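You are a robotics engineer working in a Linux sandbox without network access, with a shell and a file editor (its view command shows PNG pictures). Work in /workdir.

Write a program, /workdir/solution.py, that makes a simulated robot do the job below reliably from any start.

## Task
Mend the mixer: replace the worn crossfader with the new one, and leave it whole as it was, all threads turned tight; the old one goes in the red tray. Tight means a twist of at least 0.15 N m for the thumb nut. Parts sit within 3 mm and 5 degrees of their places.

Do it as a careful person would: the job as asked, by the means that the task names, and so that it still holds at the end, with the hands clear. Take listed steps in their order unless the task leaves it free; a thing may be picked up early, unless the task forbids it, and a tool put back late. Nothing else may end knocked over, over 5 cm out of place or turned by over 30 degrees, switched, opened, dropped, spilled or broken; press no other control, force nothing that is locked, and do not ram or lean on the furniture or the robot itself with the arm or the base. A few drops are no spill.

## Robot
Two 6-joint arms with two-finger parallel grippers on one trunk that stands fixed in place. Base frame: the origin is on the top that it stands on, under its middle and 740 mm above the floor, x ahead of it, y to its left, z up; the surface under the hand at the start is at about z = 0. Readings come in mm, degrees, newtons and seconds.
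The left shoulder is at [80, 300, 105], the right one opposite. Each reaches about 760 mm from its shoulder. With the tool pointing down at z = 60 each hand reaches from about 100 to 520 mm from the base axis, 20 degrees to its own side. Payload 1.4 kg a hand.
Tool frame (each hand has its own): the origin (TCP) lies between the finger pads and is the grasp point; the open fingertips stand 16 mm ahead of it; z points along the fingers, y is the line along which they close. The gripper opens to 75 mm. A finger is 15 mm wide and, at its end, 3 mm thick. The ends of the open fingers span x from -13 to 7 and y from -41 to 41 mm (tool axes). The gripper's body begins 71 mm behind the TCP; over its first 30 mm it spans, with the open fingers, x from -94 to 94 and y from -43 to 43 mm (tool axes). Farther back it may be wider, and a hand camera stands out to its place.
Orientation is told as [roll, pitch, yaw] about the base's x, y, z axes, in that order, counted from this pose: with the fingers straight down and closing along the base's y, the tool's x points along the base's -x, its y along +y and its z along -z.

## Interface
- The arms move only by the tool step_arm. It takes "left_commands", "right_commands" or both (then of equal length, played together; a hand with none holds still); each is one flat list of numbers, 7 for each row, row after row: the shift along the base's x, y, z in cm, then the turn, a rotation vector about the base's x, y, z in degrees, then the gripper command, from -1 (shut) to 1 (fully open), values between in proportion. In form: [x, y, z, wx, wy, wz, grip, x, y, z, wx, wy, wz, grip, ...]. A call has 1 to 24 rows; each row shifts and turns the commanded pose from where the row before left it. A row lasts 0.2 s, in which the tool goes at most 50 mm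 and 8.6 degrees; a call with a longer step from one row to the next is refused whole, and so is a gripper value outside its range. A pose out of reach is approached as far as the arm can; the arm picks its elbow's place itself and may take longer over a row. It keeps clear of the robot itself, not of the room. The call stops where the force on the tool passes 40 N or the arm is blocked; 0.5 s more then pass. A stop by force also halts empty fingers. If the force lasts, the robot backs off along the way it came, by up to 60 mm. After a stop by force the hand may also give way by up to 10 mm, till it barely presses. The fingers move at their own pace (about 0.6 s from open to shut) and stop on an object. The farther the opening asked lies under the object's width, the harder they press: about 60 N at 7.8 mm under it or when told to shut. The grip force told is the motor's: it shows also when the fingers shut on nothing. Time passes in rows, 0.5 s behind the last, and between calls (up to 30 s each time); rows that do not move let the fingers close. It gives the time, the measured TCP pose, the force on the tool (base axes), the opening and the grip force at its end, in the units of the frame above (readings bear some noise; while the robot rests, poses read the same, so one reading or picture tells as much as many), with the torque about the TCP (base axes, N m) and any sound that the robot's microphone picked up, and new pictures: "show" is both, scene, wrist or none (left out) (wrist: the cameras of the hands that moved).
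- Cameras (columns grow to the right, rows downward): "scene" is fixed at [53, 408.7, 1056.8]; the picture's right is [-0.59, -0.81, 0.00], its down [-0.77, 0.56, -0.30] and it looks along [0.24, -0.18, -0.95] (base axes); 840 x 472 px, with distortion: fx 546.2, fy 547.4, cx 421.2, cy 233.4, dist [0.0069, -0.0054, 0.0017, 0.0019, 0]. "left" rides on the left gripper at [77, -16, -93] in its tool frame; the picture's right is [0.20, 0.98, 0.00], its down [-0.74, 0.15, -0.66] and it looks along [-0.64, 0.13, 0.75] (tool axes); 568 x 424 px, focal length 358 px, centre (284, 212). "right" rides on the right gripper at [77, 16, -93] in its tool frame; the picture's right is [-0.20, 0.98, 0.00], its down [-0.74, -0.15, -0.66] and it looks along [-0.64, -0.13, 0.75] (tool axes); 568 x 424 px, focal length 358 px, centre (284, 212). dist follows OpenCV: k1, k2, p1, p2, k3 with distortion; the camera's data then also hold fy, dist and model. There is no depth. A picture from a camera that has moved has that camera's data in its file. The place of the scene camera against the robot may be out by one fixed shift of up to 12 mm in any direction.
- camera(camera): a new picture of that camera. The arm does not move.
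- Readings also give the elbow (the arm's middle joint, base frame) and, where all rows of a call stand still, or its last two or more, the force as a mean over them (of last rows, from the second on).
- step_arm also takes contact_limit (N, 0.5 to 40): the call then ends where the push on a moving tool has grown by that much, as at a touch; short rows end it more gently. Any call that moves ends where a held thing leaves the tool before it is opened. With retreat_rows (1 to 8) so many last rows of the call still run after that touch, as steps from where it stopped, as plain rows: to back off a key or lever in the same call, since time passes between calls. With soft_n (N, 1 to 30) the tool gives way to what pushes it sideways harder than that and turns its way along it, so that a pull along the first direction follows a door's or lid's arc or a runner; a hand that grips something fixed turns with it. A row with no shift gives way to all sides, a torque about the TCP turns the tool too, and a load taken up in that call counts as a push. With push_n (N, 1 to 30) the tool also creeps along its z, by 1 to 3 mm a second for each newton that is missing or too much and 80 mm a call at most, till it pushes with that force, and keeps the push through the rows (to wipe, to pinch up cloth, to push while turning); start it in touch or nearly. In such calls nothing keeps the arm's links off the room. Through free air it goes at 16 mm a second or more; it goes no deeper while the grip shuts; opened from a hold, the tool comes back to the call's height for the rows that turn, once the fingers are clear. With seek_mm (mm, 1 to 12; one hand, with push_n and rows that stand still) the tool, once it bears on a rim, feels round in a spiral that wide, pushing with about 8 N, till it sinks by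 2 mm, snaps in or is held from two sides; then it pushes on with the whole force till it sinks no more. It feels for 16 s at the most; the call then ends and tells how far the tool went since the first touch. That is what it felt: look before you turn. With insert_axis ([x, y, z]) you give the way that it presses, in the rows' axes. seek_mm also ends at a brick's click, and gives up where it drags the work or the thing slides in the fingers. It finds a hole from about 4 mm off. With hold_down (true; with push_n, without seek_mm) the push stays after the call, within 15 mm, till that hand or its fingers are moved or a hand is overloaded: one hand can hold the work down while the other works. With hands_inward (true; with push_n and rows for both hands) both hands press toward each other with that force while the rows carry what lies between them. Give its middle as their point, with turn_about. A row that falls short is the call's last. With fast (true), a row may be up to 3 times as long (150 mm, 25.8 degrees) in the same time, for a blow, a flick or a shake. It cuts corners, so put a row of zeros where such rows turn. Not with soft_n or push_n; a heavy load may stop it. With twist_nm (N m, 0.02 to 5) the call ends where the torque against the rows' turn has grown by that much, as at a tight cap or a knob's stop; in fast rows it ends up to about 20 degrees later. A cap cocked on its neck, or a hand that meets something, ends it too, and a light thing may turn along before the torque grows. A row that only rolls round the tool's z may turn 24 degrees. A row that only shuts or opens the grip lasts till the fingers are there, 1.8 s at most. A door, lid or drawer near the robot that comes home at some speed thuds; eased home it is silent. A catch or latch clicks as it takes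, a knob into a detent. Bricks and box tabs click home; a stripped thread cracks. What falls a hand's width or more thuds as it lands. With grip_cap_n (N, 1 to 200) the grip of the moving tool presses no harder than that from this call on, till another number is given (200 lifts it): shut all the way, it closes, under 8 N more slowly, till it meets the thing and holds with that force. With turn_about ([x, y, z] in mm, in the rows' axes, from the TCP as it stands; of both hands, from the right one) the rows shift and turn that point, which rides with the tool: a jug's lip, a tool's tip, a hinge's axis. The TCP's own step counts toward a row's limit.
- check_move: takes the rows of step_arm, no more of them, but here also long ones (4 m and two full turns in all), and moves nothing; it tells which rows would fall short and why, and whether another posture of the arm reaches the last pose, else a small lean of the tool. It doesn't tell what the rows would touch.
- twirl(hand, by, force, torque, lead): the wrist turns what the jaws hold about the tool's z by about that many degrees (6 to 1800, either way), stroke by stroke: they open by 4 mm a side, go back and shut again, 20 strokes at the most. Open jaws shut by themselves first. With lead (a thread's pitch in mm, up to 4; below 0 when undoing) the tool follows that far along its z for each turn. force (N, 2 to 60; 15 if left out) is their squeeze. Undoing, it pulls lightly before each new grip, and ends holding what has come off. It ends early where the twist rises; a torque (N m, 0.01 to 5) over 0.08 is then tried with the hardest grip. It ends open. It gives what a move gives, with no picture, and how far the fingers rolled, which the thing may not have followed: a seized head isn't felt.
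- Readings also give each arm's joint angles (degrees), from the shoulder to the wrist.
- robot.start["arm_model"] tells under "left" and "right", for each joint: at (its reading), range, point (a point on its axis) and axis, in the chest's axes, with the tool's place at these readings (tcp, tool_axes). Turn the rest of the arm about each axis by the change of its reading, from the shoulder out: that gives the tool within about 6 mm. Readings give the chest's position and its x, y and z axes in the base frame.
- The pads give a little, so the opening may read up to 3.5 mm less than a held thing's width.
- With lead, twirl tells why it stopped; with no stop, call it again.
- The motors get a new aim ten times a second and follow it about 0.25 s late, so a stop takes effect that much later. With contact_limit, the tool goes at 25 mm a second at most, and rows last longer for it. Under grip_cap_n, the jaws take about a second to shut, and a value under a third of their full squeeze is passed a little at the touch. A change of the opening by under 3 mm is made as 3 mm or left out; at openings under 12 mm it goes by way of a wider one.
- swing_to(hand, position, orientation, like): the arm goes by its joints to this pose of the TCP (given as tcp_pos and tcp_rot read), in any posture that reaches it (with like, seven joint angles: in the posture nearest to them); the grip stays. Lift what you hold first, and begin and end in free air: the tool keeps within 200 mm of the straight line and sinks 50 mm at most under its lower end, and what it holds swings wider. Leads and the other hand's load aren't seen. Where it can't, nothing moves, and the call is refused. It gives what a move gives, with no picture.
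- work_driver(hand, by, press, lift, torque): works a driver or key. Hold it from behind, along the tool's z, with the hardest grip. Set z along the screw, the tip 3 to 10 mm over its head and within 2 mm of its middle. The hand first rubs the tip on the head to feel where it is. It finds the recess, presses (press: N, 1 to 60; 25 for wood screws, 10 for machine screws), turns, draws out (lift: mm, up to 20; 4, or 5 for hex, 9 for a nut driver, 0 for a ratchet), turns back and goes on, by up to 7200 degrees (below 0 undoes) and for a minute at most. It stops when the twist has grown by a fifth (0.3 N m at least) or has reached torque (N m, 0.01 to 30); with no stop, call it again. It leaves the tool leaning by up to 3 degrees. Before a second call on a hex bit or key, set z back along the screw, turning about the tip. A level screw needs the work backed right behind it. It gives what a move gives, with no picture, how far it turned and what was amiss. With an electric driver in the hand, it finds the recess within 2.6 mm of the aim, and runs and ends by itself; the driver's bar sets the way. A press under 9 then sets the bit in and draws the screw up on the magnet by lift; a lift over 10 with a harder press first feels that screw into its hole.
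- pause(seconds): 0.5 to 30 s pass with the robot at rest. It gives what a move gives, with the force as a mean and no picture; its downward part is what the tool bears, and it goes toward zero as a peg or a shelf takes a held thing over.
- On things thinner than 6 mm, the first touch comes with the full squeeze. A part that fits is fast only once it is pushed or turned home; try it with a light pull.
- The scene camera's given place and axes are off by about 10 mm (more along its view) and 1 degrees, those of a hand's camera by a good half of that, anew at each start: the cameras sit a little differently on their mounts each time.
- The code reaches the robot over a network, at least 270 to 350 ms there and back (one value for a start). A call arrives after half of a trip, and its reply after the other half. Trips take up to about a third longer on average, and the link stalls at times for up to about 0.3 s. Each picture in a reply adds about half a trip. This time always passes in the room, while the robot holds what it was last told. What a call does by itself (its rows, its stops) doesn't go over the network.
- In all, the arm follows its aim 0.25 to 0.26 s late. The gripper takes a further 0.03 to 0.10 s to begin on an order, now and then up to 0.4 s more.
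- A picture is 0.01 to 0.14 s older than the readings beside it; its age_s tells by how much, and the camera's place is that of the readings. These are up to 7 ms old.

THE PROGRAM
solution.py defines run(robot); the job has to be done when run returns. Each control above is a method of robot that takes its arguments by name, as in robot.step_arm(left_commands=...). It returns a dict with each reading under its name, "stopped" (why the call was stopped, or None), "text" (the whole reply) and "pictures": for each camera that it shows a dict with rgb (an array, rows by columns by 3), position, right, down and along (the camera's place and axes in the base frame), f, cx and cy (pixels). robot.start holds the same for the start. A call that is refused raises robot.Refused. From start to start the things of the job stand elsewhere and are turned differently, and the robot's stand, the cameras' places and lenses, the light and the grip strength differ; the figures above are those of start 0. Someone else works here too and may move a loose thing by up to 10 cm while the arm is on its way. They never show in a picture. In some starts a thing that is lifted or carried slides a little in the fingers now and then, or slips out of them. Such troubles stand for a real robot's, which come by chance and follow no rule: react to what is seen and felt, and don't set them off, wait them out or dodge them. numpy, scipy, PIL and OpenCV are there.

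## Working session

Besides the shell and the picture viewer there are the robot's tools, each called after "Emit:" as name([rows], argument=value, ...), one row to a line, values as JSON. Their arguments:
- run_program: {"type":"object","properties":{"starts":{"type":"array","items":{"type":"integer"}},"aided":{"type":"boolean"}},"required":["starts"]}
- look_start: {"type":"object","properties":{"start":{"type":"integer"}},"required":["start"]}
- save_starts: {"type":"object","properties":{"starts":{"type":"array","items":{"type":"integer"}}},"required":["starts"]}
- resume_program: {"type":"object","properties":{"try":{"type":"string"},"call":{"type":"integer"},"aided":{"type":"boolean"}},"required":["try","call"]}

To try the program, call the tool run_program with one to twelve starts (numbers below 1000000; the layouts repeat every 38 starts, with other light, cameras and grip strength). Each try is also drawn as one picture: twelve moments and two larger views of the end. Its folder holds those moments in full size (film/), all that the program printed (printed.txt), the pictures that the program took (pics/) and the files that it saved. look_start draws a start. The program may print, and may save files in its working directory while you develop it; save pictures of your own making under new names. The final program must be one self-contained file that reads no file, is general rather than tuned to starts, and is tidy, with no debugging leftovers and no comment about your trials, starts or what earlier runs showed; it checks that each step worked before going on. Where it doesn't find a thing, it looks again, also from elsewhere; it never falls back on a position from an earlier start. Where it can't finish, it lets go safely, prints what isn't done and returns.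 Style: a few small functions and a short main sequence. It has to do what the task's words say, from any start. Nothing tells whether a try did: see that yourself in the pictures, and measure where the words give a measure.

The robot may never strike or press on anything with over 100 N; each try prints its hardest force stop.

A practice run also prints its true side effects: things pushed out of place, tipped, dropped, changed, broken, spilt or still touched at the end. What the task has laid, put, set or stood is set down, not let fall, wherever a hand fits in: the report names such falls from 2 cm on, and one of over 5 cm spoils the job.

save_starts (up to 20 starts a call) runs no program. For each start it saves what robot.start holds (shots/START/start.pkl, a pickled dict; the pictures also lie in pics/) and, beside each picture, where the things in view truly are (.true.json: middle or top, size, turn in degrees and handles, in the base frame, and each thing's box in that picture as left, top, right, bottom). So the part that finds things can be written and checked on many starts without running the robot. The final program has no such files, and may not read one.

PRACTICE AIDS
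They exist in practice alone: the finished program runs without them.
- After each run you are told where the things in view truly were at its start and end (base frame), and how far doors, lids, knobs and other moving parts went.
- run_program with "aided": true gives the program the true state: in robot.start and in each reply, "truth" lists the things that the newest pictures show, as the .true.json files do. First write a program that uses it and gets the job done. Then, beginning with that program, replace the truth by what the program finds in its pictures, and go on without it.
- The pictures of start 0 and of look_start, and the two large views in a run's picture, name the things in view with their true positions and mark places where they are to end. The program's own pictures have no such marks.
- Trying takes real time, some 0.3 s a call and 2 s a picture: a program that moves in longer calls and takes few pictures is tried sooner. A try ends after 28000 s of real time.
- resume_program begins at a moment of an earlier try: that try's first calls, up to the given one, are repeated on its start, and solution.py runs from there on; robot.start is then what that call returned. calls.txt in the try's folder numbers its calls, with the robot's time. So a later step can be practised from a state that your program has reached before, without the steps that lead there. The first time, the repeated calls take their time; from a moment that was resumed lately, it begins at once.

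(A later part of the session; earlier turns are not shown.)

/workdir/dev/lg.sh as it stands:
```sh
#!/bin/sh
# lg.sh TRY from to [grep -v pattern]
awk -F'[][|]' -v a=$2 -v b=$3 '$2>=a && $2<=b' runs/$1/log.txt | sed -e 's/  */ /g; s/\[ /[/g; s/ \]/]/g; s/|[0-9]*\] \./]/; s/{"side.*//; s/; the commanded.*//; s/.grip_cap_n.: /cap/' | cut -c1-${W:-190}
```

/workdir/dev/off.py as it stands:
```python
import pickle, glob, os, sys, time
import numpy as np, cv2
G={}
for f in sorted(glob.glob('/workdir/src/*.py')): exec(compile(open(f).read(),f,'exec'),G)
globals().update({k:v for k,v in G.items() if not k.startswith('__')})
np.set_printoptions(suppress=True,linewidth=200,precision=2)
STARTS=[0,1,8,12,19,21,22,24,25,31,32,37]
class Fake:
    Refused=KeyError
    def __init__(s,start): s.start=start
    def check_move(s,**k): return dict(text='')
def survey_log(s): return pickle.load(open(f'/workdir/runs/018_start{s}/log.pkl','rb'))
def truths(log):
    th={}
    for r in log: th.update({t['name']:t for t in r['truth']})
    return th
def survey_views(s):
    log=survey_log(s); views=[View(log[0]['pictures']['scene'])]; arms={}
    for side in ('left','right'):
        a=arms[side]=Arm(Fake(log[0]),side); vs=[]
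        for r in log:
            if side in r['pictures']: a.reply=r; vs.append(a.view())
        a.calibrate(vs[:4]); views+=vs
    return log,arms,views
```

```bash
cd /workdir && W=175 sh dev/lg.sh 028_start1 336 436
```

```text
[336] l 21 d [-96.1 -40.1 56.3] [-4. 1.7 -35.2] -> [170.9 347.1 151.1] [-0.1 -0.3 23.1] gap 74.9 F [0.1 0. 0.7] Tz -0.02 PIC 
[336|1012] find new crossfader 1 (array([229.3, 347.4, 1.7]), 57)
[336|1012] locate new crossfader at [229.3 347.4 1.7] up [-0. 0. 1.] hd -123 truth [([223.0, 339.0, 19.0], 57.0)]
[338|1012] plan new crossfader w19.1 lean0 to [224.4 157.9 37.7] roll -33->-70
[340] l 22 d [56.9 0. -64.4] [-0.4 -3.2 34.3] -> [228.2 347.6 86.3] [-2.5 -2.5 57.4] gap 37.1 F [0.3 0.2 0.8] Tz -0.02 PIC 
[340|1019] find new crossfader 1 None
[340|1019] track new crossfader True q=0.76 moved [-2.8 0.1 -1.9 0.9 0.9 0.3] merit=0.69 miss [-1.7 -0.1 -86.5]
[340|1019] locate new crossfader at [226.5 347.5 -0.2] up [-0. 0. 1.] hd -122 truth [([223.0, 339.0, 19.0], 57.0)]
[341] l 14 d [-3.8 -1.5 -36.6] [0.8 1.1 0.3] -> [224.7 345.9 49.9] [-1. -2.6 57.8] gap 37.1 F [0. 0.6 0.6] Tz 0.01 PIC 
[341|1024] track new crossfader True q=0.65 moved [-2.5 -0.3 -1.1 1.3 0.7 -0.] merit=0.64 miss [-0.8 1.3 -51.2]
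[342] l 13 d [-1.5 0.1 -26.2] [1.2 0.6 -0.2] -> [223.7 345.3 23.6] [0. -3.2 57.6] gap 37.1 F [-0.7 0.4 0.6] Tz 0.01 PIC 
[342|1027] track new crossfader True q=0.54 moved [-1.7 0.4 -0.3 1.2 1. 0.3] merit=0.61 miss [-1.5 2.3 -25.2]
[343] l 11 d [-1.8 0.5 -0.3] [1.3 1.1 0.3] -> [221.5 346.6 23.1] [1.7 -3.6 57.7] gap 37.1 F [0.3 -0.3 0.] Tz 0.01 PIC 
[343|1030] track new crossfader True q=0.53 moved [-0.6 -0.1 -0. 0.5 0.5 -0.] merit=0.61 miss [0.1 0.9 -24.7]
[344] l 1 d [0. 0. 0.] [0. 0. 0.] -> [221.8 346.3 23.4] [1.6 -3.6 57.7] gap 19.5 F [-0.4 -1.2 1.6] Tz -0.01 {cap200} 
[345] l 5 d [0. 0. 45.] [-0. -0. -0.] -> [220.7 345.9 66.1] [1.8 -3.2 57.8] gap 19.5 F [-0.1 -0.1 -1.5] Tz 0.0 
[346|1034] plan new crossfader w19.1 lean0 to [224.4 157.9 37.7] roll -36->-70
[348] l 24 d [3.5 -186.6 46.3] [-5.9 -2.4 -16.9] -> [223.8 159.8 113.8] [-4.3 -0.1 41.6] gap 19.2 F [0.4 -0.5 -0.1] Tz 0.0 
[349] l 4 d [-0.4 0.5 -0.1] [0.5 0.2 0.2] -> [223.7 160.3 113.7] [-4.2 -0.1 41.7] gap 19.2 F [-0.5 0. -0.8] Tz 0.01 PIC 
[349|1042] inspect new crossfader q=0.62 moved [-0.7 0. 0.4 -1.4 0.8 -0.6]
[349|1042] track new crossfader True q=0.64 moved [3. -1.4 -0.1 0.1 0.1 0.] merit=0.77 miss [-0.4 -2.4 -24.2]
[350] l 12 d [2.1 -0.1 -16.] [1.4 -0.5 0.7] -> [226.6 160.1 98.2] [-3.4 -1.4 42.4] gap 19.2 F [0.7 -0.4 0.5] Tz 0.0 PIC 
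[350|1046] track new crossfader True q=0.60 moved [-0.9 0.3 -0. -0. -0. -0.] merit=0.76 miss [-0.2 -1.8 -24.2]
[350|1046] inspect new crossfader q=0.67 moved [-0.9 -0.1 0.8 -2.3 0.2 -0.6]
[351] l 11 d [-1. 0. -10.8] [0.8 0.5 -0.1] -> [226.3 160.9 87.2] [-2.2 -1.7 42.4] gap 19.2 F [0. 0.1 -1.9] Tz 0.0 PIC 
[351|1049] track new crossfader True q=0.59 moved [-1.1 -0.1 -0.4 -0. 0.1 -0.2] merit=0.74 miss [-0.3 -1.8 -23.9]
[351|1049] inspect new crossfader q=0.62 moved [-0.8 -0.1 0.6 -1.7 0.5 -0.6]
[352] l 11 d [-1.4 -1.5 -10.] [-0.9 -0.2 -0.3] -> [224. 159.1 76.8] [-3.3 -1.3 41.9] gap 19.2 F [-0.4 0.3 0.6] Tz -0.02 PIC 
[352|1053] track new crossfader True q=0.62 moved [-0.2 0.3 0.3 -0. -0.1 0.] merit=0.71 miss [-0.2 -2. -24.1]
[352|1053] inspect new crossfader q=0.58 moved [0. 0.6 -0.7 1.2 1.2 -0.3]
[353] l 11 d [-0.2 -0. 2.] [-2.8 -0.6 0.] -> [224.2 159.5 79.3] [-5.5 0.2 41.9] gap 19.2 F [-1.5 0. -0.1] Tz -0.01 PIC 
[353|1056] track new crossfader True q=0.62 moved [0.9 1. 0.4 0. -0.1 0.2] merit=0.72 miss [0.5 -1.2 -25.4]
[353|1056] inspect new crossfader q=0.58 moved [0. 0.6 -0.7 1.1 1. -0.4]
[354] l 11 d [0.5 0.5 -0.1] [0. -0.2 0.2] -> [225.3 160.5 79.4] [-5.9 -0.1 42.1] gap 19.2 F [-1.2 -0.5 0.2] Tz 0.0 PIC 
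[354|1060] track new crossfader True q=0.62 moved [-0.4 -0.1 0.1 0. 0.1 -0.2] merit=0.72 miss [0.8 -1.3 -25.4]
[354|1060] inspect new crossfader q=0.54 moved [-0.1 0.5 -0.1 1.9 0.2 -0.3]
[355] l 11 d [-0.8 -0.5 -0.7] [-0.6 1.2 -0.2] -> [224.2 159.4 78.1] [-5.5 1.3 42.2] gap 19.2 F [-0.8 -0.2 -0.8] Tz 0.0 PIC 
[355|1063] track new crossfader True q=0.63 moved [-0.1 -0.1 -0.3 0. -0.1 -0.1] merit=0.72 miss [0.4 -1.3 -24.7]
[355|1063] inspect new crossfader q=0.57 moved [-0.2 0.4 -0.3 1. 1.4 -0.4]
[356] l 5 d [0. 0. -8.] [0. 0. 0.] -> [224. 159.2 72.5] [-5.6 1.3 42.2] gap 19.2 F [0.3 -0.2 0.7] Tz 0.0 
[357] l 20 d [-0. 0. 0.] [0. 0. 0.] -> [224.8 160.9 70.] [-5.2 1. 42.2] gap 19.2 F [-0.5 -0.8 -1.] Tz 0.04 
[358] l 4 d [0. 0. -11.] [0. 0. 0.] -> [224.6 160.5 63.4] [-5.3 0.8 42.1] gap 19.2 F [0.5 1.2 5.3] Tz -0.03 
[359] l 1 d [0. 0. -5.] [0. 0. 0.] -> [224.6 160.6 62.9] [-5.3 0.8 42.2] gap 19.2 F [0.2 0.8 10.3] Tz 0.02 
[360] l 1 d [0. 0. -5.] [0. -0. -0.1] -> [224.6 160.7 62.4] [-5.4 0.9 42.1] gap 19.2 F [1.4 1.2 13.6] Tz -0.01 
[361] l 1 d [0. 0. -5.] [0.1 -0. -0.] -> [224.5 160.8 62.1] [-5.7 0.8 42.2] gap 19.2 F [-0.2 1.7 18.1] Tz 0.01 
[362] l 1 d [0. 0. -5.] [0.2 0.2 -0.1] -> [223.8 160.7 61.3] [-5.8 0.7 42.] gap 19.2 F [-1.8 2.8 20.1] Tz -0.02 
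[363] l 1 d [0. 0. -5.] [0.2 0.3 0.1] -> [223.5 160.6 59.9] [-5.6 0.9 42.] gap 19.2 F [-0.1 1.8 23.6] Tz 0.0 
[364] l 1 d [0. 0. -5.] [0.2 0.1 0.1] -> [222.5 161.2 58.2] [-5.2 1. 42.] gap 19.2 F [-3.1 3.4 26.5] Tz 0.07 
[365] l 1 d [0. 0. -5.] [0. -0.2 0.1] -> [221.8 161.1 56.9] [-5.2 1.1 42.] gap 19.2 F [-2.5 3.2 31.1] Tz 0.08 
[366] l 1 d [0. 0. -5.] [0.1 -0.2 0.1] -> [221.7 160.9 56.4] [-5.2 1. 42.] gap 19.2 F [-2.6 5.7 38.5] Tz -0.05 
[367] l 1 d [0. 0. -5.] [0. -0.2 0.1] -> [223.8 160.6 61.1] [-6.1 0.7 41.9] gap 19.5 F [1.2 -1.4 5.] Tz -0.19 HEARD snap STOP stopped in row 1 (left hand): the force on the to
[367|1081] PRINT press_on new crossfader: stopped in row 1 (left hand): the force on the tool passed its limit at 42 N (the readings are from after the stop)
[368] l 1 d [-1.2 -1.2 7.3] [-0.3 -0.1 -0.5] -> [223.7 160.4 61.5] [-5.9 0.7 41.8] gap 19.5 F [0.7 1.7 -0.6] Tz -0.08 
[369] l 4 d [0. 0. 30.] [0. -0. 0.] -> [219.3 164.7 73.3] [-3.2 0.7 42.5] gap 19.5 F [0.8 -2.4 -16.7] Tz 0.03 
[370|1084] plan new crossfader w19.1 lean0 to [225.6 157.7 37.7] roll -70->-70
[372] l 18 d [5.8 -5.6 39.4] [-1.1 -2.4 -0.6] -> [226.2 154.2 132.1] [-7.9 -0.1 40.7] gap 19.5 F [-0.4 0.1 -0.1] Tz -0.02 PIC HEARD pop 
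[372|1089] inspect new crossfader q=0.67 moved [-0. -0. -0.1 1.7 -0.6 -0.1]
[372|1089] track new crossfader True q=0.64 moved [-7. 5.9 -0.4 -0.7 0.2 0.9] merit=0.72 miss [1.9 -2.3 -24.7]
[373] l 14 d [-9.9 13.7 -34.2] [0.4 3.4 1.9] -> [216.4 168.1 98.] [-5.4 2.1 42.6] gap 19.2 F [-0.2 -0.5 0.9] Tz 0.0 PIC 
[373|1093] track new crossfader True q=0.64 moved [-1.4 2.6 0.3 0.8 -0.2 0.1] merit=0.76 miss [0.6 -2.1 -24.8]
[373|1093] inspect new crossfader q=0.65 moved [-0.3 -0.2 0.1 0.7 0.5 -0.3]
[374] l 11 d [-0.8 1.2 -9.9] [1.9 -1.1 0.1] -> [216.7 169.5 88.2] [-4.9 0.1 42.8] gap 19.2 F [0.1 -0.1 -0.1] Tz 0.02 PIC 
[374|1097] track new crossfader True q=0.62 moved [-0.4 0. -0. -0.1 0.1 -0.] merit=0.75 miss [0.3 -2. -24.5]
[374|1097] inspect new crossfader q=0.67 moved [-0.4 -0.2 0.2 0.7 0.5 -0.1]
[375] l 11 d [-0.9 -0.5 -10.1] [0.1 0. -0.2] -> [214.9 168.7 77.5] [-4.5 0.1 42.5] gap 19.2 F [-1.2 -0.7 -0.2] Tz 0.0 PIC 
[375|1100] track new crossfader True q=0.63 moved [-1.1 -0.1 0.1 -0. -0. -0.2] merit=0.72 miss [0.2 -1.9 -24.5]
[375|1100] inspect new crossfader q=0.64 moved [-0.5 -0.3 0.6 0.8 0.4 0.]
[376] l 5 d [0. 0. -8.] [0. 0. 0.] -> [215.2 168.8 71.2] [-4.8 0. 42.6] gap 19.2 F [0. 0.4 0.5] Tz -0.01 
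[377] l 20 d [-0. 0. 0.] [0. 0. 0.] -> [215.4 169.1 69.4] [-4.3 0.1 42.4] gap 19.2 F [0.8 -0.2 -0.4] Tz 0.0 
[378] l 4 d [0. 0. -11.] [0. 0. 0.] -> [215. 168.2 62.4] [-4.7 0. 42.4] gap 19.2 F [-1.5 2. 2.3] Tz 0.0 
[379] l 1 d [0. 0. -5.] [0. -0. -0.] -> [214.9 168.4 61.9] [-4.7 0.2 42.5] gap 19.2 F [1.2 1.6 9.6] Tz 0.15 
[380] l 1 d [0. 0. -5.] [0.1 -0.1 -0.1] -> [214.8 168.4 61.8] [-4.9 0.3 42.5] gap 19.2 F [2. 0.7 14.3] Tz -0.01 
[381] l 1 d [0. 0. -5.] [0.3 -0.1 -0.1] -> [214.7 168.5 61.4] [-5.1 0.4 42.5] gap 19.2 F [0.8 1.3 17.8] Tz 0.0 
[382] l 1 d [0. 0. -5.] [0.5 -0. -0.1] -> [214.4 168.6 60.2] [-5.2 0.1 42.5] gap 19.2 F [-0.1 4. 20.7] Tz -0.04 HEARD snap 
[383] l 3 d [-0.5 -0.1 21.7] [-1.4 -0.3 0.2] -> [215.2 169.6 61.3] [-5.3 0.3 42.7] gap 19.2 F [0.4 -1.1 -1.2] Tz -0.02 
[384] l 1 d [0. 0. 0.] [0. 0. 0.] -> [213.7 170.4 61.7] [-4.9 0.3 42.6] gap 37.1 F [0.5 0.5 0.7] Tz -0.01 
[385] l 6 d [0. 0. 50.] [0. 0. -0.] -> [214.1 168.3 108.4] [-5. 0.3 42.6] gap 37.1 F [0.1 0. -0.4] Tz 0.01 PIC 
[385|1118] STEP 9 lay_on face plate 
[387|1118] plan face plate w11.6 lean0 to [236.1 143.6 62.9] roll -88->23
[389] l 24 d [151.7 391.6 0.9] [-0.2 0.2 92.1] -> [366.5 558.9 108.2] [-4. -1. 134.5] gap 29.1 F [0.7 2.9 1.2] Tz -0.03 
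[390] l 11 d [0. -0. -24.] [0. -0. -0.] -> [366.6 559.4 87.2] [-4.5 -1. 134.6] gap 29.1 F [-0.8 -0.1 0.1] Tz 0.02 PIC 
[390|1128] find face plate 1 None
[390|1128] track face plate True q=0.91 moved [1. 1.6 -0.2 0. -0. 0.1] merit=0.73 miss [74.4 63.1 -77.4]
[390|1128] locate face plate at [441. 622.5 9.8] up [0.1 0. 1.] hd 45 truth [([442.0, 605.0, 11.0], 44.0)]
[391] l 14 d [-0.7 0.4 -37.3] [-0.3 0.2 0.1] -> [366.2 560.8 50.6] [-4.4 -1. 134.8] gap 29.1 F [0.3 -0.4 0.6] Tz -0.04 PIC 
[391|1132] track face plate True q=0.90 moved [-1.5 -2. -0.2 -0. -0. -0.1] merit=0.75 miss [73.3 59.7 -41.]
[392] l 13 d [-0.9 -1.3 -25.8] [-0.3 0.1 -0.1] -> [365.4 559.3 24.7] [-4. -0.8 134.6] gap 29.1 F [0.1 0.1 1.] Tz -0.01 PIC 
[392|1136] track face plate True q=0.85 moved [-1.2 -0.9 0.4 -0.1 0.2 0.1] merit=0.74 miss [72.9 60.3 -14.7]
[393] l 11 d [-1.2 -0.7 0.9] [0.1 0.1 0.1] -> [363. 557.9 24.8] [-3.7 -0.9 134.7] gap 29.1 F [-0.5 -1. 0.] Tz -0.01 PIC 
[393|1139] track face plate True q=0.82 moved [-0.4 0.1 -0.4 -0. 0. 0.] merit=0.73 miss [74.8 61.9 -15.1]
[394] l 1 d [0. 0. 0.] [0. 0. 0.] -> [363.5 558.5 25.4] [-3.8 -0.9 134.8] gap 11.8 F [-1.2 -0.7 0.2] Tz 0.03 {cap200} 
[395] l 6 d [0. 0. 55.] [0. -0. 0.] -> [356.9 551.2 67.7] [-0.6 -1. 134.8] gap 11.8 F [0.1 0.6 -3.6] Tz 0.05 
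[396|1143] check left hand would fall short: row 22 (row 22: joint 4 at its end (1 is at the shoulder); short by 21.0 mm and 8.0 degrees; another posture of the arm re
[396|1143] plan face plate w11.6 lean0 to [236.1 143.6 62.9] roll -89->23
[397|1143] check left hand would fall short: row 23 (row 23: joint 4 at its end (1 is at the shoulder); short by 6.0 mm and 2.0 degrees; another posture of the arm rea
[398] l 24 d [-112.9 -113.1 82.3] [0.8 2.8 -97.8] -> [250.4 450. 158.6] [-1.8 0.3 37.5] gap 11.8 F [1.2 0.8 -2.1] Tz 0.01 
[399] l 24 d [65.2 -236. -14.] [-1.2 -3. -84.1] -> [318.8 211.7 179.2] [-1.7 -3.6 -45.] gap 11.8 F [0.5 -0.3 -3.] Tz 0.04 [('left hand out of reach, approached as far as the a
[399|1154] PRINT lay_on face plate: a pose is out of reach; trying again
[400] l 1 d [2.2 0.2 6.2] [1. -0.6 0.1] -> [319. 210.8 180.6] [-1.7 -3.9 -45.2] gap 11.8 F [-0.9 0. -3.1] Tz 0.01 [('left hand out of reach, approached as far as the arm can',
[401] l 1 d [0. 0. 0.] [-0. 0. 0.] -> [319. 210.7 180.6] [-1.7 -3.9 -45.2] gap 11.8 F [-1. 0.1 -3.8] Tz 0.02 
[402|1156] plan face plate w11.6 lean0 to [236.1 143.6 62.9] roll 24->23
[404] l 16 d [-8.3 -9.2 -45.] [1.3 -1.4 -2.3] -> [310.5 201.1 134.5] [0.5 -3.7 -47.7] gap 11.8 F [0.2 -0.1 -2.6] Tz 0.02 PIC 
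[404|1161] inspect face plate q=0.94 moved [0.2 0.3 -0.2 0.1 -0.2 -0.2]
[405] l 13 d [-29.6 -18.5 -6.2] [-0.5 0.3 0.2] -> [279.9 182.7 128.4] [-0.1 -4. -47.5] gap 11.8 F [-0.6 0.5 -3.1] Tz 0.02 PIC 
[405|1164] track face plate True q=0.81 moved [0.6 -2.1 -3.6 -0.1 0.5 0.2] merit=0.94 miss [-74.5 -57.6 -22.7]
[405|1164] inspect face plate q=0.93 moved [0.1 0.4 -0.1 0.2 -0.4 -0.1]
[406] l 12 d [16.3 8. -14.2] [-0. 0.6 0.1] -> [296.3 190.7 114.] [-0.5 -3.6 -47.6] gap 11.8 F [-0.9 0.5 -3.2] Tz 0.01 PIC 
[406|1168] track face plate True q=0.80 moved [0.1 1.1 -1.3 0.3 -0.3 -0.2] merit=0.92 miss [-74.9 -57.5 -22.2]
[406|1168] inspect face plate q=0.94 moved [0.1 0.3 -0.2 0.2 -0.4 -0.1]
[407] l 12 d [14.1 10.6 -10.3] [0.3 -0.2 0.1] -> [311.2 200.8 103.4] [-0.2 -3.6 -47.4] gap 11.8 F [-0.1 -0.3 -1.9] Tz 0.05 PIC 
[407|1172] track face plate True q=0.77 moved [0.5 1.4 -0.5 0.1 -0. 0.2] merit=0.90 miss [-74.5 -57.7 -22.7]
[407|1172] inspect face plate q=0.94 moved [0.1 0.3 -0.2 0.2 -0.3 -0.2]
[408] l 11 d [-0.6 1.9 -0.1] [0.2 -0.1 0.1] -> [310.5 202.7 102.7] [-0.1 -3.4 -47.3] gap 11.8 F [0.1 0.3 -3.5] Tz 0.02 PIC 
[408|1175] track face plate True q=0.78 moved [-0.3 0. -0.1 0. -0.1 -0.] merit=0.90 miss [-74.5 -57.7 -22.8]
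[408|1175] inspect face plate q=0.94 moved [0.1 0.3 -0.2 0.2 -0.3 -0.2]
[409] l 5 d [0. 0. -8.] [0. 0. 0.] -> [310.1 203. 96.2] [-0.1 -3.5 -47.3] gap 11.8 F [0.4 0.1 -2.2] Tz -0.03 
[410] l 20 d [-0. 0. 0.] [0. 0. 0.] -> [310.9 203. 95.7] [0.1 -3.5 -47.3] gap 11.8 F [1.4 0.5 -2.2] Tz -0.01 
[411] l 10 d [0. 0. -29.] [0. 0. 0.] -> [310.6 202.3 79.] [0.4 -4.4 -47.3] gap 11.8 F [2.2 -0.7 7.2] Tz 0.06 
[412] l 1 d [0. 0. 0.] [0. 0. 0.] -> [308.4 201.6 78.] [-0.4 -4.6 -47.2] gap 29.8 F [1.5 -1.3 4.5] Tz -0.03 
[413] l 6 d [0. 0. 50.] [0. 0. -0.] -> [304.9 202.7 116.8] [-1.1 -3. -47.2] gap 29.8 F [0. 0.5 -0.7] Tz -0.03 PIC 
[413|1188] STEP 10 screw_on left nut 
[415|1188] plan left nut w23.4 lean0 to [267.9 236.2 57.9] roll -18->-23
[417] l 24 d [-274.2 -29.3 33.2] [2.7 1.8 -55.9] -> [31.1 172. 153.2] [-0.1 -0.5 -102.8] gap 41.6 F [0.9 0.4 -0.2] Tz 0.01 
[418] l 24 d [-232.6 -94.6 -54.7] [-0.6 -0.4 -16.8] -> [-201.9 77.8 97.8] [0.4 -0.8 -120.1] gap 41.6 F [1.8 1.6 -1.2] Tz -0.04 
[419] l 5 d [-0.4 -1. 0.2] [0. 0.7 -0.3] -> [-201.7 77.6 98.2] [-0.1 -0.7 -120.3] gap 41.6 F [-1. -1.6 -0.5] Tz 0.0 PIC 
[419|1203] find left nut 1 (array([-204.7, 72.5, 3.6]), 138)
[419|1203] locate left nut at [-204.7 72.5 3.6] up [-0. -0. 1.] hd 108 truth []
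[420] l 14 d [-3.3 -5. -47.6] [0.4 -0.7 3.1] -> [-204.6 72. 51.3] [0.3 -0.2 -117.2] gap 41.6 F [0. -0.1 0.7] Tz 0.01 PIC 
[420|1208] track left nut True q=0.33 moved [2.4 0.4 -0.5 -0. 0. -0.] merit=0.85 miss [2.3 0.8 -48.1]
[421] l 13 d [2.2 0.9 -26.1] [0.1 -0.1 0.] -> [-204.4 73.1 34.6] [-0.2 -0.7 -117.4] gap 41.6 F [0.1 -0.1 4.6] Tz -0.01 PIC 
[421|1211] track left nut True q=0.30 moved [-0.2 0.2 0.2 -0. -0. 0.] merit=0.89 miss [1.9 -0.1 -31.3]
[422] l 11 d [1.8 -0. -9.3] [0.3 -0.8 0.2] -> [-204.4 73.2 34.2] [-0.6 -0.6 -117.] gap 41.6 F [0. -1.1 9.2] Tz -0.03 PIC 
[422|1215] track left nut True q=0.28 moved [-0. 0.3 0.1 -0. -0. 0.] merit=0.88 miss [1.9 0.1 -30.8]
[423] l 11 d [1.8 0.1 -8.8] [0. -1.1 -0.2] -> [-204.3 73.5 33.7] [-0.4 -0.4 -117.2] gap 41.6 F [-1. -1. 13.7] Tz 0.03 PIC 
[423|1218] track left nut True q=0.27 moved [0.3 0.5 -0.1 -0. 0. 0.] merit=0.89 miss [2.1 0.3 -30.3]
[424] l 11 d [2. 0.3 -8.3] [-0.1 -0.9 0.] -> [-204.3 74. 33.6] [-0.2 -0.5 -117.] gap 41.6 F [0.4 -0.3 18.1] Tz 0.03 PIC 
[424|1221] track left nut True q=0.31 moved [0.1 0.2 0.1 -0. -0. -0.] merit=0.90 miss [2.2 -0. -30.1]
[424|1221] PRINT screw_on left nut: the fingers do not get around the left nut; trying again
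[425] l 1 d [0. 0. 0.] [0. -0. -0.] -> [-204.3 74. 33.6] [-0.2 -0.5 -117.] gap 41.6 F [-0.3 -1. 17.4] Tz 0.01 
[426] l 6 d [0. 0. 50.] [-0. 0. -0.] -> [-197.6 74.5 50.] [2.1 1.2 -117.] gap 41.6 F [2. 1.2 0.4] Tz -0.02 PIC 
[428|1224] plan left nut w23.4 lean0 to [267.9 236.2 57.9] roll -20->-23
[430] l 19 d [-4.7 -0.4 35.5] [-0.4 2.1 -0.3] -> [-202. 72.3 83.1] [1.2 0.2 -117.] gap 41.6 F [0. 0.4 0.1] Tz -0.02 PIC 
[430|1230] find left nut 1 (array([-203.8, 73.5, 3.8]), 150)
[430|1230] locate left nut at [-203.8 73.5 3.8] up [-0. -0. 1.] hd 105 truth []
[431] l 13 d [-2. 1.3 -32.3] [0.3 0.9 -2.7] -> [-203.3 74.1 50.4] [0.2 0. -119.8] gap 41.6 F [-0.6 -0.1 -0.2] Tz 0.0 PIC 
[431|1234] track left nut True q=0.37 moved [1.4 0. -0.2 -0. 0. -0.] merit=0.85 miss [0.9 -0.6 -46.8]
[432] l 13 d [0.8 -0.5 -24.8] [-0. -0. 0.] -> [-203.2 74. 34.3] [-0.4 -0.4 -119.8] gap 41.6 F [-0.7 0.4 3.2] Tz 0.02 PIC 
[432|1238] track left nut True q=0.26 moved [0.5 0.1 -0.1 -0. -0. 0.] merit=0.89 miss [1.3 -0.4 -30.8]
[433] l 11 d [1.2 -0.3 -8.8] [0. -0.8 0.1] -> [-204. 74.1 34.3] [-0.3 -0.4 -119.9] gap 41.6 F [-0.1 0.6 7.7] Tz -0.02 PIC 
[433|1241] track left nut True q=0.23 moved [-0.6 0.2 0.2 -0. -0. 0.] merit=0.88 miss [1.5 -0.2 -30.6]
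[434] l 11 d [1.4 -0.2 -8.6] [0. -0.7 0.2] -> [-203.9 74.4 34.] [-0.5 -0.3 -119.7] gap 41.6 F [-1.1 -1.3 13.9] Tz 0.0 PIC 
[434|1245] track left nut True q=0.26 moved [-0.1 0. 0.3 -0. -0. -0.] merit=0.89 miss [1.3 -0.5 -30.]
[435] l 11 d [1.2 -0.5 -8.] [-0.2 -0.8 -0.1] -> [-204.1 75.1 33.7] [-0.3 -0.5 -119.8] gap 41.6 F [-0.2 -0.1 15.6] Tz 0.0 PIC 
[435|1248] track left nut True q=0.25 moved [-0.3 0.3 -0. -0. 0. 0.] merit=0.91 miss [1.3 -0.9 -29.7]
[435|1248] PRINT screw_on left nut: the fingers do not get around the left nut; trying again
[436] l 1 d [0. 0. -0.] [0. -0. -0.] -> [-204.1 75.1 33.7] [-0.3 -0.5 -119.8] gap 41.6 F [0.8 -0.2 15.4] Tz 0.02 
```

```bash
cd /workdir && W=175 sh dev/lg.sh 028_start1 200 217; python3 dev/show.py 028_start1 0.9 3 217_t 420_t 422_t 431_t 435_t
```

```text
[200] l 19 d [-0.3 -2.6 3.5] [6. -5.8 -134.5] -> [278.9 229.1 86.2] [4.1 -0.2 -137.9] gap 41.3 F [-1.8 0.5 -1.4] Tz 0.06 
[201] l 19 d [0.3 2.6 -3.1] [-6. 5.8 134.5] -> [278.4 232.1 83.2] [-1.6 -3.4 -3.6] gap 22.7 F [-1.9 0.5 -0.2] Tz -0.05 {cap200} 
[202] l 19 d [-0.3 -2.6 3.5] [6. -5.8 -134.5] -> [279.1 229.1 85.2] [4.1 -0.3 -138.] gap 41.6 F [-0.4 -1.4 0.5] Tz 0.06 
[203] l 19 d [0.3 2.6 -3.3] [-6. 5.8 134.5] -> [278.5 232. 82.3] [-2. -3.6 -3.7] gap 22.4 F [1. -0.1 0.] Tz 0.03 {cap200} 
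[204] l 3 d [0. 0. 14.] [0. 0. 0.] -> [277.2 232.2 91.9] [-1.8 -2.8 -3.5] gap 22.4 F [1.3 -0.2 -0.5] Tz 0.0 
[205|628] plan left nut w23.4 lean0 to [-200. 80. 0.] roll -11->-18
[207] l 24 d [-224.4 -62. 58.1] [2.2 2.5 -89.6] -> [53.9 169.1 152.9] [-0.2 -0.7 -92.6] gap 22.4 F [-0.1 -1.8 2.2] Tz 0.03 
[208] l 24 d [-252. -88.3 -78.4] [0.6 -0.8 -26.3] -> [-199.5 82.4 76.5] [0.7 0. -119.5] gap 22.4 F [2.3 2.5 -1.] Tz -0.03 
[209] l 9 d [-0.9 -1.9 0.4] [0.1 1.4 -0.5] -> [-199.2 80.1 74.5] [-0.1 -0.1 -119.9] gap 22.4 F [0. 0.9 -0.4] Tz -0.04 PIC 
[209|644] inspect left nut q=0.25 moved [-1.4 -2.4 2.3 -2.4 1.2 0.]
[210] l 12 d [-0.8 -0.1 -34.5] [0. -0.1 -0.1] -> [-199.7 79.4 40.8] [0.1 -0.4 -120.1] gap 22.4 F [-0.6 -1.3 -0.5] Tz 0.04 
[211] l 1 d [0. 0. -5.] [0. 0. 0.] -> [-199.5 79.1 37.8] [0. -0.5 -119.9] gap 22.4 F [2. 2.7 0.1] Tz -0.01 
[212] l 1 d [0. 0. -5.] [0. -0.1 -0.2] -> [-199.8 78.9 33.7] [0. -0.7 -120.] gap 22.4 F [0. -0.5 1.9] Tz 0.04 
[213] l 1 d [0. 0. -5.] [0.2 -0.2 -0.1] -> [-200.3 78.8 33.4] [-0.1 -0.8 -120.] gap 22.7 F [-1.4 -1.1 4.4] Tz 0.0 
[214] l 1 d [0. 0. -5.] [0.2 -0.3 -0.1] -> [-200.6 79.5 33.7] [0. -0.7 -120.1] gap 22.7 F [0.7 1.8 6.3] Tz 0.02 
[215] l 2 d [-0.9 0.1 9.9] [-0.6 0.8 0.3] -> [-200.2 79.3 34.2] [0. -0.6 -120.1] gap 22.7 F [-0.1 -0.2 2.2] Tz 0.03 
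[216] l 1 d [0. 0. 0.] [0. 0. 0.] -> [-196.1 76.7 34.6] [1.1 -0.6 -120.1] gap 41.3 F [0.1 -1.6 3.] Tz 0.04 
[217] l 6 d [0. 0. 50.] [0. 0. 0.] -> [-197.9 78.4 78.1] [0.9 -0.2 -120.2] gap 41.6 F [0.6 0.9 -0.4] Tz -0.04 PIC 
[217|656] track left nut True q=0.54 moved [-2.1 -1.5 1.3 -0. -0.1 -0.] merit=0.81 miss [-4.6 -0.8 -64.6]
[217|656] STEP 5 unscrew right nut 
```

View /workdir/tmp/o.png

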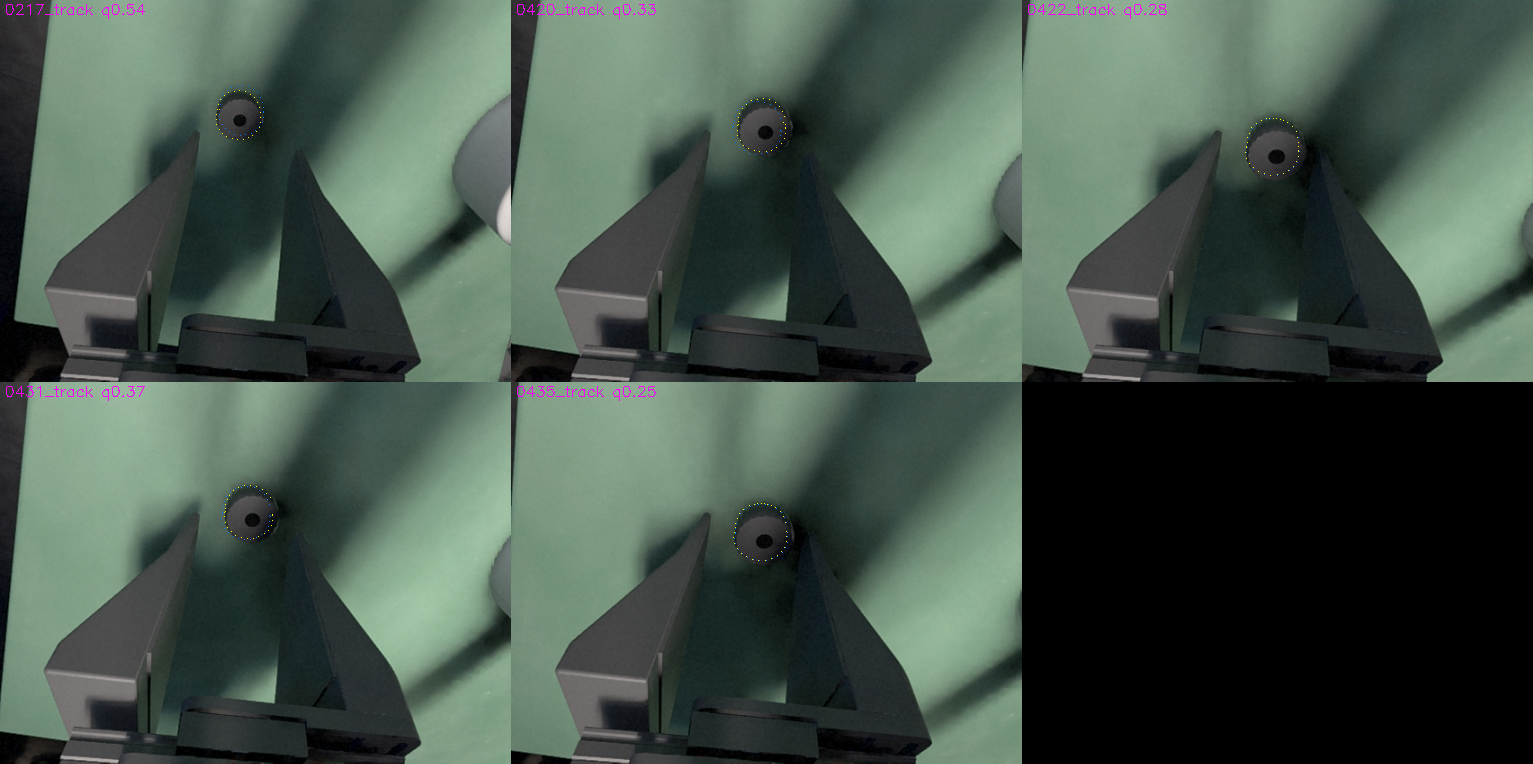

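```bash
cd /workdir && W=175 sh dev/lg.sh 028_start12 211 262
```

```text
[211] l 6 d [0. 0. 50.] [0. 0. 0.] -> [459.8 519.5 65.4] [0.7 0. -59.9] gap 41.9 F [-2.2 -0.9 -0.7] Tz 0.0 PIC 
[211|614] track left nut True q=0.33 moved [-1. 5.6 -0.8 -0.3 0. 0.] merit=0.67 miss [0.1 6. -67.7]
[211|614] STEP 5 unscrew right nut 
[213|614] plan right nut w23.4 lean10 to [400. 0. 0.] roll -65->99
[215] l 24 d [-200.9 -226.1 96.5] [-8.2 3.2 92.4] -> [258.6 296.2 162.6] [-3.5 2.7 32.7] gap 41.9 F [2.4 0.7 0.5] Tz -0.05 
[216] l 20 d [-64.2 -46.8 -28.2] [-0.6 5.4 33.6] -> [194.7 246.8 134.5] [0.1 6.6 66.9] gap 41.9 F [-0.8 0.4 0.] Tz -0.01 PIC 
[216|636] track right nut True q=0.77 moved [-2.2 1.7 3.4 -0.3 0.6 -0.3] merit=0.89 miss [-2.8 0.3 -79.3]
[217] l 13 d [-0.5 4.3 -32.6] [-0.1 0.6 -0.4] -> [194.3 251. 101.2] [0.5 6.9 66.3] gap 41.9 F [0.9 0.3 0.1] Tz -0.02 PIC 
[217|640] track right nut True q=0.72 moved [-0.5 -2. -0.3 0.3 0.3 -0.] merit=0.83 miss [-2.9 -5.9 -46.2]
[218] l 13 d [-2. -4.7 -24.4] [0.3 0.4 0.2] -> [192.7 246.5 77.8] [0.9 6.6 66.7] gap 41.9 F [-0.6 -0.5 -0.6] Tz 0.0 PIC 
[218|644] track right nut True q=0.62 moved [0.3 -1.5 0.3 0.1 -0.2 0.1] merit=0.77 miss [-1. -3. -22.6]
[219] l 11 d [-0.1 -1.8 -0.7] [0. 0. -0.1] -> [192.6 244.4 76.2] [1.1 6.8 66.7] gap 41.9 F [-0.2 0.2 0.3] Tz 0.01 PIC 
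[219|648] track right nut True q=0.60 moved [-0.2 -0.5 -0.2 0. -0. -0.2] merit=0.76 miss [-1.2 -1.3 -21.1]
[220] l 18 d [-0.3 -5.3 0.4] [2.1 7.9 -135.] -> [202.1 229.8 80.3] [4. 10. -67.8] gap 41.9 F [1.4 -2.1 5.1] Tz 0.1 
[221] l 12 d [-9.8 9.3 -3.7] [2. 3.1 -0.1] -> [196.1 236.1 79.6] [3.1 11.7 -68.8] gap 41.9 F [2.7 -4.7 10.4] Tz -0.02 PIC 
[221|656] track right nut False q=0.18 moved [-1.2 -0.6 1.5 -0.7 -0. -0.6] merit=0.73 miss [-4.7 7. -24.5]
[221|656] PRINT unscrew right nut: the right nut is not where it was; trying again
[222] l 1 d [0. 0. 0.] [-0. 0. 0.] -> [196.1 236.1 79.6] [3.1 11.7 -68.8] gap 41.9 F [1.1 -5.4 11.8] Tz 0.01 
[223] l 6 d [0. 0. 50.] [0. 0. 0.] -> [181.5 249.9 121.2] [0.6 16.2 -69.1] gap 41.9 F [-0.4 -0.7 -0.4] Tz -0.01 PIC 
[225|659] plan right nut w23.4 lean10 to [400. -20. 0.] roll -66->98
[227] l 24 d [52.4 18.6 27.6] [-16.4 -6.4 102.] -> [237.2 268.3 150.2] [-1.5 2.5 32.9] gap 41.9 F [2.3 -0.7 2.] Tz -0.01 
[228] l 19 d [-41.5 -24.2 -11.8] [-1.3 4.2 33.] -> [192.9 243.5 138.7] [0.9 6.4 66.5] gap 41.9 F [0.3 -0.2 0.1] Tz 0.0 PIC 
[228|680] track right nut True q=0.77 moved [0.8 4.4 0.4 -0.4 -0.2 0.1] merit=0.90 miss [-0.7 4. -83.3]
[229] l 14 d [1.6 8. -36.6] [-0.5 -0.1 0.1] -> [194.6 250.4 101.8] [0.4 6.9 66.5] gap 41.9 F [0.4 0.1 -0.4] Tz 0.0 PIC 
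[229|684] track right nut True q=0.73 moved [-0.8 -2.5 -0.5 0.2 0.3 -0.] merit=0.83 miss [-3.2 -5.4 -46.9]
[230] l 13 d [-2.2 -4.1 -25.] [0.3 0.5 -0.] -> [192.4 246.7 76.6] [1.3 6.8 66.6] gap 41.9 F [-0.9 0. 0.] Tz 0.0 PIC 
[230|688] track right nut True q=0.61 moved [0.2 -1.7 0.2 0.2 -0.1 -0.1] merit=0.77 miss [-0.8 -3.4 -21.5]
[231] l 11 d [0.1 -2.2 0.4] [0.1 -0.4 -0.1] -> [192.8 245.3 77.9] [0.8 6.4 66.5] gap 41.9 F [-0.2 -1. -0.5] Tz -0.03 PIC 
[231|691] track right nut True q=0.60 moved [0.1 0.1 0.2 0.1 -0. 0.] merit=0.76 miss [-1.1 -1.9 -22.6]
[232] l 18 d [-0.3 -5.8 -1.] [2.4 8.1 -134.7] -> [202.3 229.8 80.4] [3.9 10.1 -67.6] gap 41.9 F [3.2 -2.2 4.5] Tz 0.09 
[233] l 12 d [-9.8 9.7 -3.5] [2.1 3. -0.2] -> [196.1 237.5 79.7] [3. 12.2 -69.1] gap 41.9 F [1.6 -4.2 10.5] Tz -0.06 PIC 
[233|699] track right nut True q=0.43 moved [3.7 -4.1 5.5 -0.8 -1.4 -0.3] merit=0.85 miss [-0.7 1.8 -18.9]
[234] l 11 d [-0.4 -1.8 2.7] [-0.3 0. 0.9] -> [189.5 243.2 80.4] [2. 14.3 -68.1] gap 41.9 F [-0.4 -3. 7.6] Tz -0.08 PIC 
[234|703] track right nut True q=0.69 moved [0.8 -0.1 0.1 -1.3 -1.3 -0.2] merit=0.85 miss [6.7 -3.9 -19.5]
[235] l 11 d [6.4 -7.1 2.2] [-3.2 -2.9 -0.6] -> [190. 241.9 80.2] [2.5 12.1 -68.5] gap 41.9 F [0.3 -1.3 2.5] Tz -0.02 PIC 
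[235|706] track right nut True q=0.69 moved [0.3 -0.7 0. 0. -0.1 -0.1] merit=0.85 miss [6.5 -3.4 -19.3]
[235|706] PRINT unscrew right nut: the fingers do not get around the right nut; trying again
[236] l 1 d [0. 0. 0.] [-0. 0. -0.] -> [190. 241.9 80.2] [2.5 12.1 -68.5] gap 41.9 F [0.8 -0.1 1.3] Tz 0.02 
[237] l 6 d [0. 0. 50.] [0. 0. 0.] -> [189.8 240.8 125.8] [2.1 11.9 -68.6] gap 41.9 F [-0.3 0.4 -0.2] Tz 0.03 PIC 
[239|710] plan right nut w23.4 lean20 to [160. 160. 0.] roll -66->62
[241] l 24 d [62.8 78.1 24.4] [-16.5 -4.4 101.4] -> [253. 318.8 152.4] [-4.2 2.2 32.7] gap 41.9 F [-0.3 -0.1 -0.5] Tz -0.01 
[242] l 22 d [-56.5 -75.5 -8.1] [-13. 9.6 46.5] -> [194.1 241.8 142.9] [-3.3 17.6 80.1] gap 41.9 F [-0.9 -0.2 -0.1] Tz 0.03 PIC 
[242|728] track right nut True q=0.42 moved [11.7 -7.7 -12.2 1.9 2.1 0.9] merit=0.80 miss [14.1 -10.9 -94.3]
[243] l 15 d [15.2 0.3 -48.9] [1.6 2.2 0.6] -> [209.3 242.1 93.3] [-0.6 16.7 81.5] gap 41.9 F [0. -0.7 -0.3] Tz -0.03 PIC 
[243|732] track right nut True q=0.48 moved [-3.6 1.7 2.1 -0.2 0.8 -0.3] merit=0.85 miss [-4.7 -9.5 -42.5]
[244] l 12 d [-4.1 -5.2 -21.2] [0. 0.6 -0.3] -> [210. 239.9 89.2] [-1.2 16.6 81.7] gap 41.9 F [0.2 0.3 -0.4] Tz 0.01 PIC STOP stopped in row 4 (left hand): the force on the to
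[244|734] PRINT unscrew right nut: stopped in row 4 (left hand): the force on the tool passed its limit at 40 N (the readings are from after the stop)
[245] l 1 d [1.2 -1.4 6.6] [0.3 -0.7 0.4] -> [212.6 239.3 93.8] [-1.8 16.4 82.] gap 41.9 F [1.3 -0.2 0.8] Tz 0.0 
[246] l 6 d [0. 0. 50.] [0. -0. -0.] -> [211.7 238.4 142.5] [-1.9 16.3 81.9] gap 41.9 F [0.1 0.7 -1.1] Tz 0.0 PIC 
[248|737] plan right nut w23.4 lean10 to [400. -20. 0.] roll -83->98
[250] l 17 d [-6.9 -4.2 -9.9] [9.7 0.5 -0.9] -> [205.2 234.3 134.5] [0.2 6.5 81.4] gap 41.9 F [0.3 -0.4 -1.] Tz -0.03 PIC 
[250|752] track right nut True q=0.56 moved [-6.8 8.5 15.4 3.2 3.7 0.4] merit=0.87 miss [-7.4 6.8 -68.3]
[251] l 12 d [-3.7 8.6 -21.6] [3. 3.6 0.4] -> [202.7 242.9 114.] [3.7 3.9 81.9] gap 41.9 F [-0.3 -0.8 1.4] Tz -0.02 PIC 
[251|756] track right nut True q=0.57 moved [-0.7 -0.1 -1.7 -0.2 -0.4 -0.1] merit=0.86 miss [-5.6 -1.8 -49.5]
[252] l 13 d [-4.1 -1.4 -27.6] [-0.3 0.2 0.1] -> [197.5 241.5 85.5] [4.2 4.5 82.2] gap 41.9 F [-1.3 0.1 -0.7] Tz -0.03 PIC 
[252|760] track right nut True q=0.52 moved [-0.7 -2.3 -1.9 -0.2 -0.5 0.1] merit=0.79 miss [-1.1 -2.7 -22.9]
[253] l 11 d [0.3 -2.3 -1.] [0. -0.9 -0.1] -> [197.9 239.8 85.2] [3.3 4.3 82.1] gap 41.9 F [-0.4 -0.7 -0.4] Tz -0.02 PIC 
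[253|764] track right nut True q=0.53 moved [0.2 0.1 -0.2 -0.2 -0.4 0.3] merit=0.78 miss [-1.2 -1. -22.8]
[254] l 18 d [1.2 -5.4 -1.4] [-5.6 13.5 -133.9] -> [199.5 234.3 83.2] [1.2 15.8 -52.3] gap 41.9 F [0.6 -0.3 -0.5] Tz 0.05 
[255] l 11 d [-0.4 0.1 0.6] [0.5 -0.5 -0.5] -> [199.4 233.1 83.5] [2.3 15.9 -53.] gap 41.9 F [0.3 -0.6 -0.2] Tz 0.02 PIC 
[255|772] track right nut True q=0.37 moved [-0.8 1.7 -2.5 -0.1 -0.9 -1.5] merit=0.80 miss [-3.6 7.4 -23.6]
[256] l 11 d [-1.6 3. -2.2] [-0.3 -0.6 -1.1] -> [197.6 237.9 80.9] [2.7 15.2 -54.] gap 41.9 F [-0.5 0.2 -0.3] Tz 0.01 PIC 
[256|775] track right nut True q=0.37 moved [-0.2 0.3 -0.4 0.1 -0.3 -0.] merit=0.78 miss [-1.9 2.9 -21.4]
[257] l 11 d [-0.1 -1.6 0.] [0.1 -0.2 0.] -> [197.4 235.8 82.2] [2.7 15.2 -54.1] gap 41.9 F [0.1 0.4 0.1] Tz 0.01 PIC 
[257|778] track right nut True q=0.37 moved [0. -0.3 0.2 -0.4 -0.3 0.5] merit=0.78 miss [-1.7 4.7 -22.5]
[258] l 19 d [0.8 3.8 3.5] [3.8 -13.4 135.4] -> [193.6 244.8 80.] [4.3 2.6 80.4] gap 22.8 F [0. 0.7 -5.3] Tz -0.06 {cap200} 
[259] l 19 d [-0.8 -3.8 -3.1] [-3.8 13.4 -135.4] -> [197.1 236.1 80.9] [2.8 15.2 -53.4] gap 41.9 F [1.8 -1. -0.6] Tz 0.02 
[260] l 19 d [0.8 3.8 3.5] [3.8 -13.4 135.4] -> [193.3 244.6 78.9] [4.8 2.6 80.6] gap 23.4 F [-1.6 -1. -2.6] Tz -0.04 {cap200} 
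[261] l 19 d [-0.8 -3.8 -3.1] [-3.8 13.4 -135.4] -> [198.3 236.1 80.7] [2.7 15.3 -53.3] gap 41.2 F [2.7 -2.3 0.3] Tz 0.0 
[262] l 19 d [0.8 3.8 3.5] [3.8 -13.4 135.4] -> [193.5 244.4 78.5] [4.5 2.7 80.3] gap 22.8 F [-1. 2.3 -3.] Tz -0.08 {cap200} 
```

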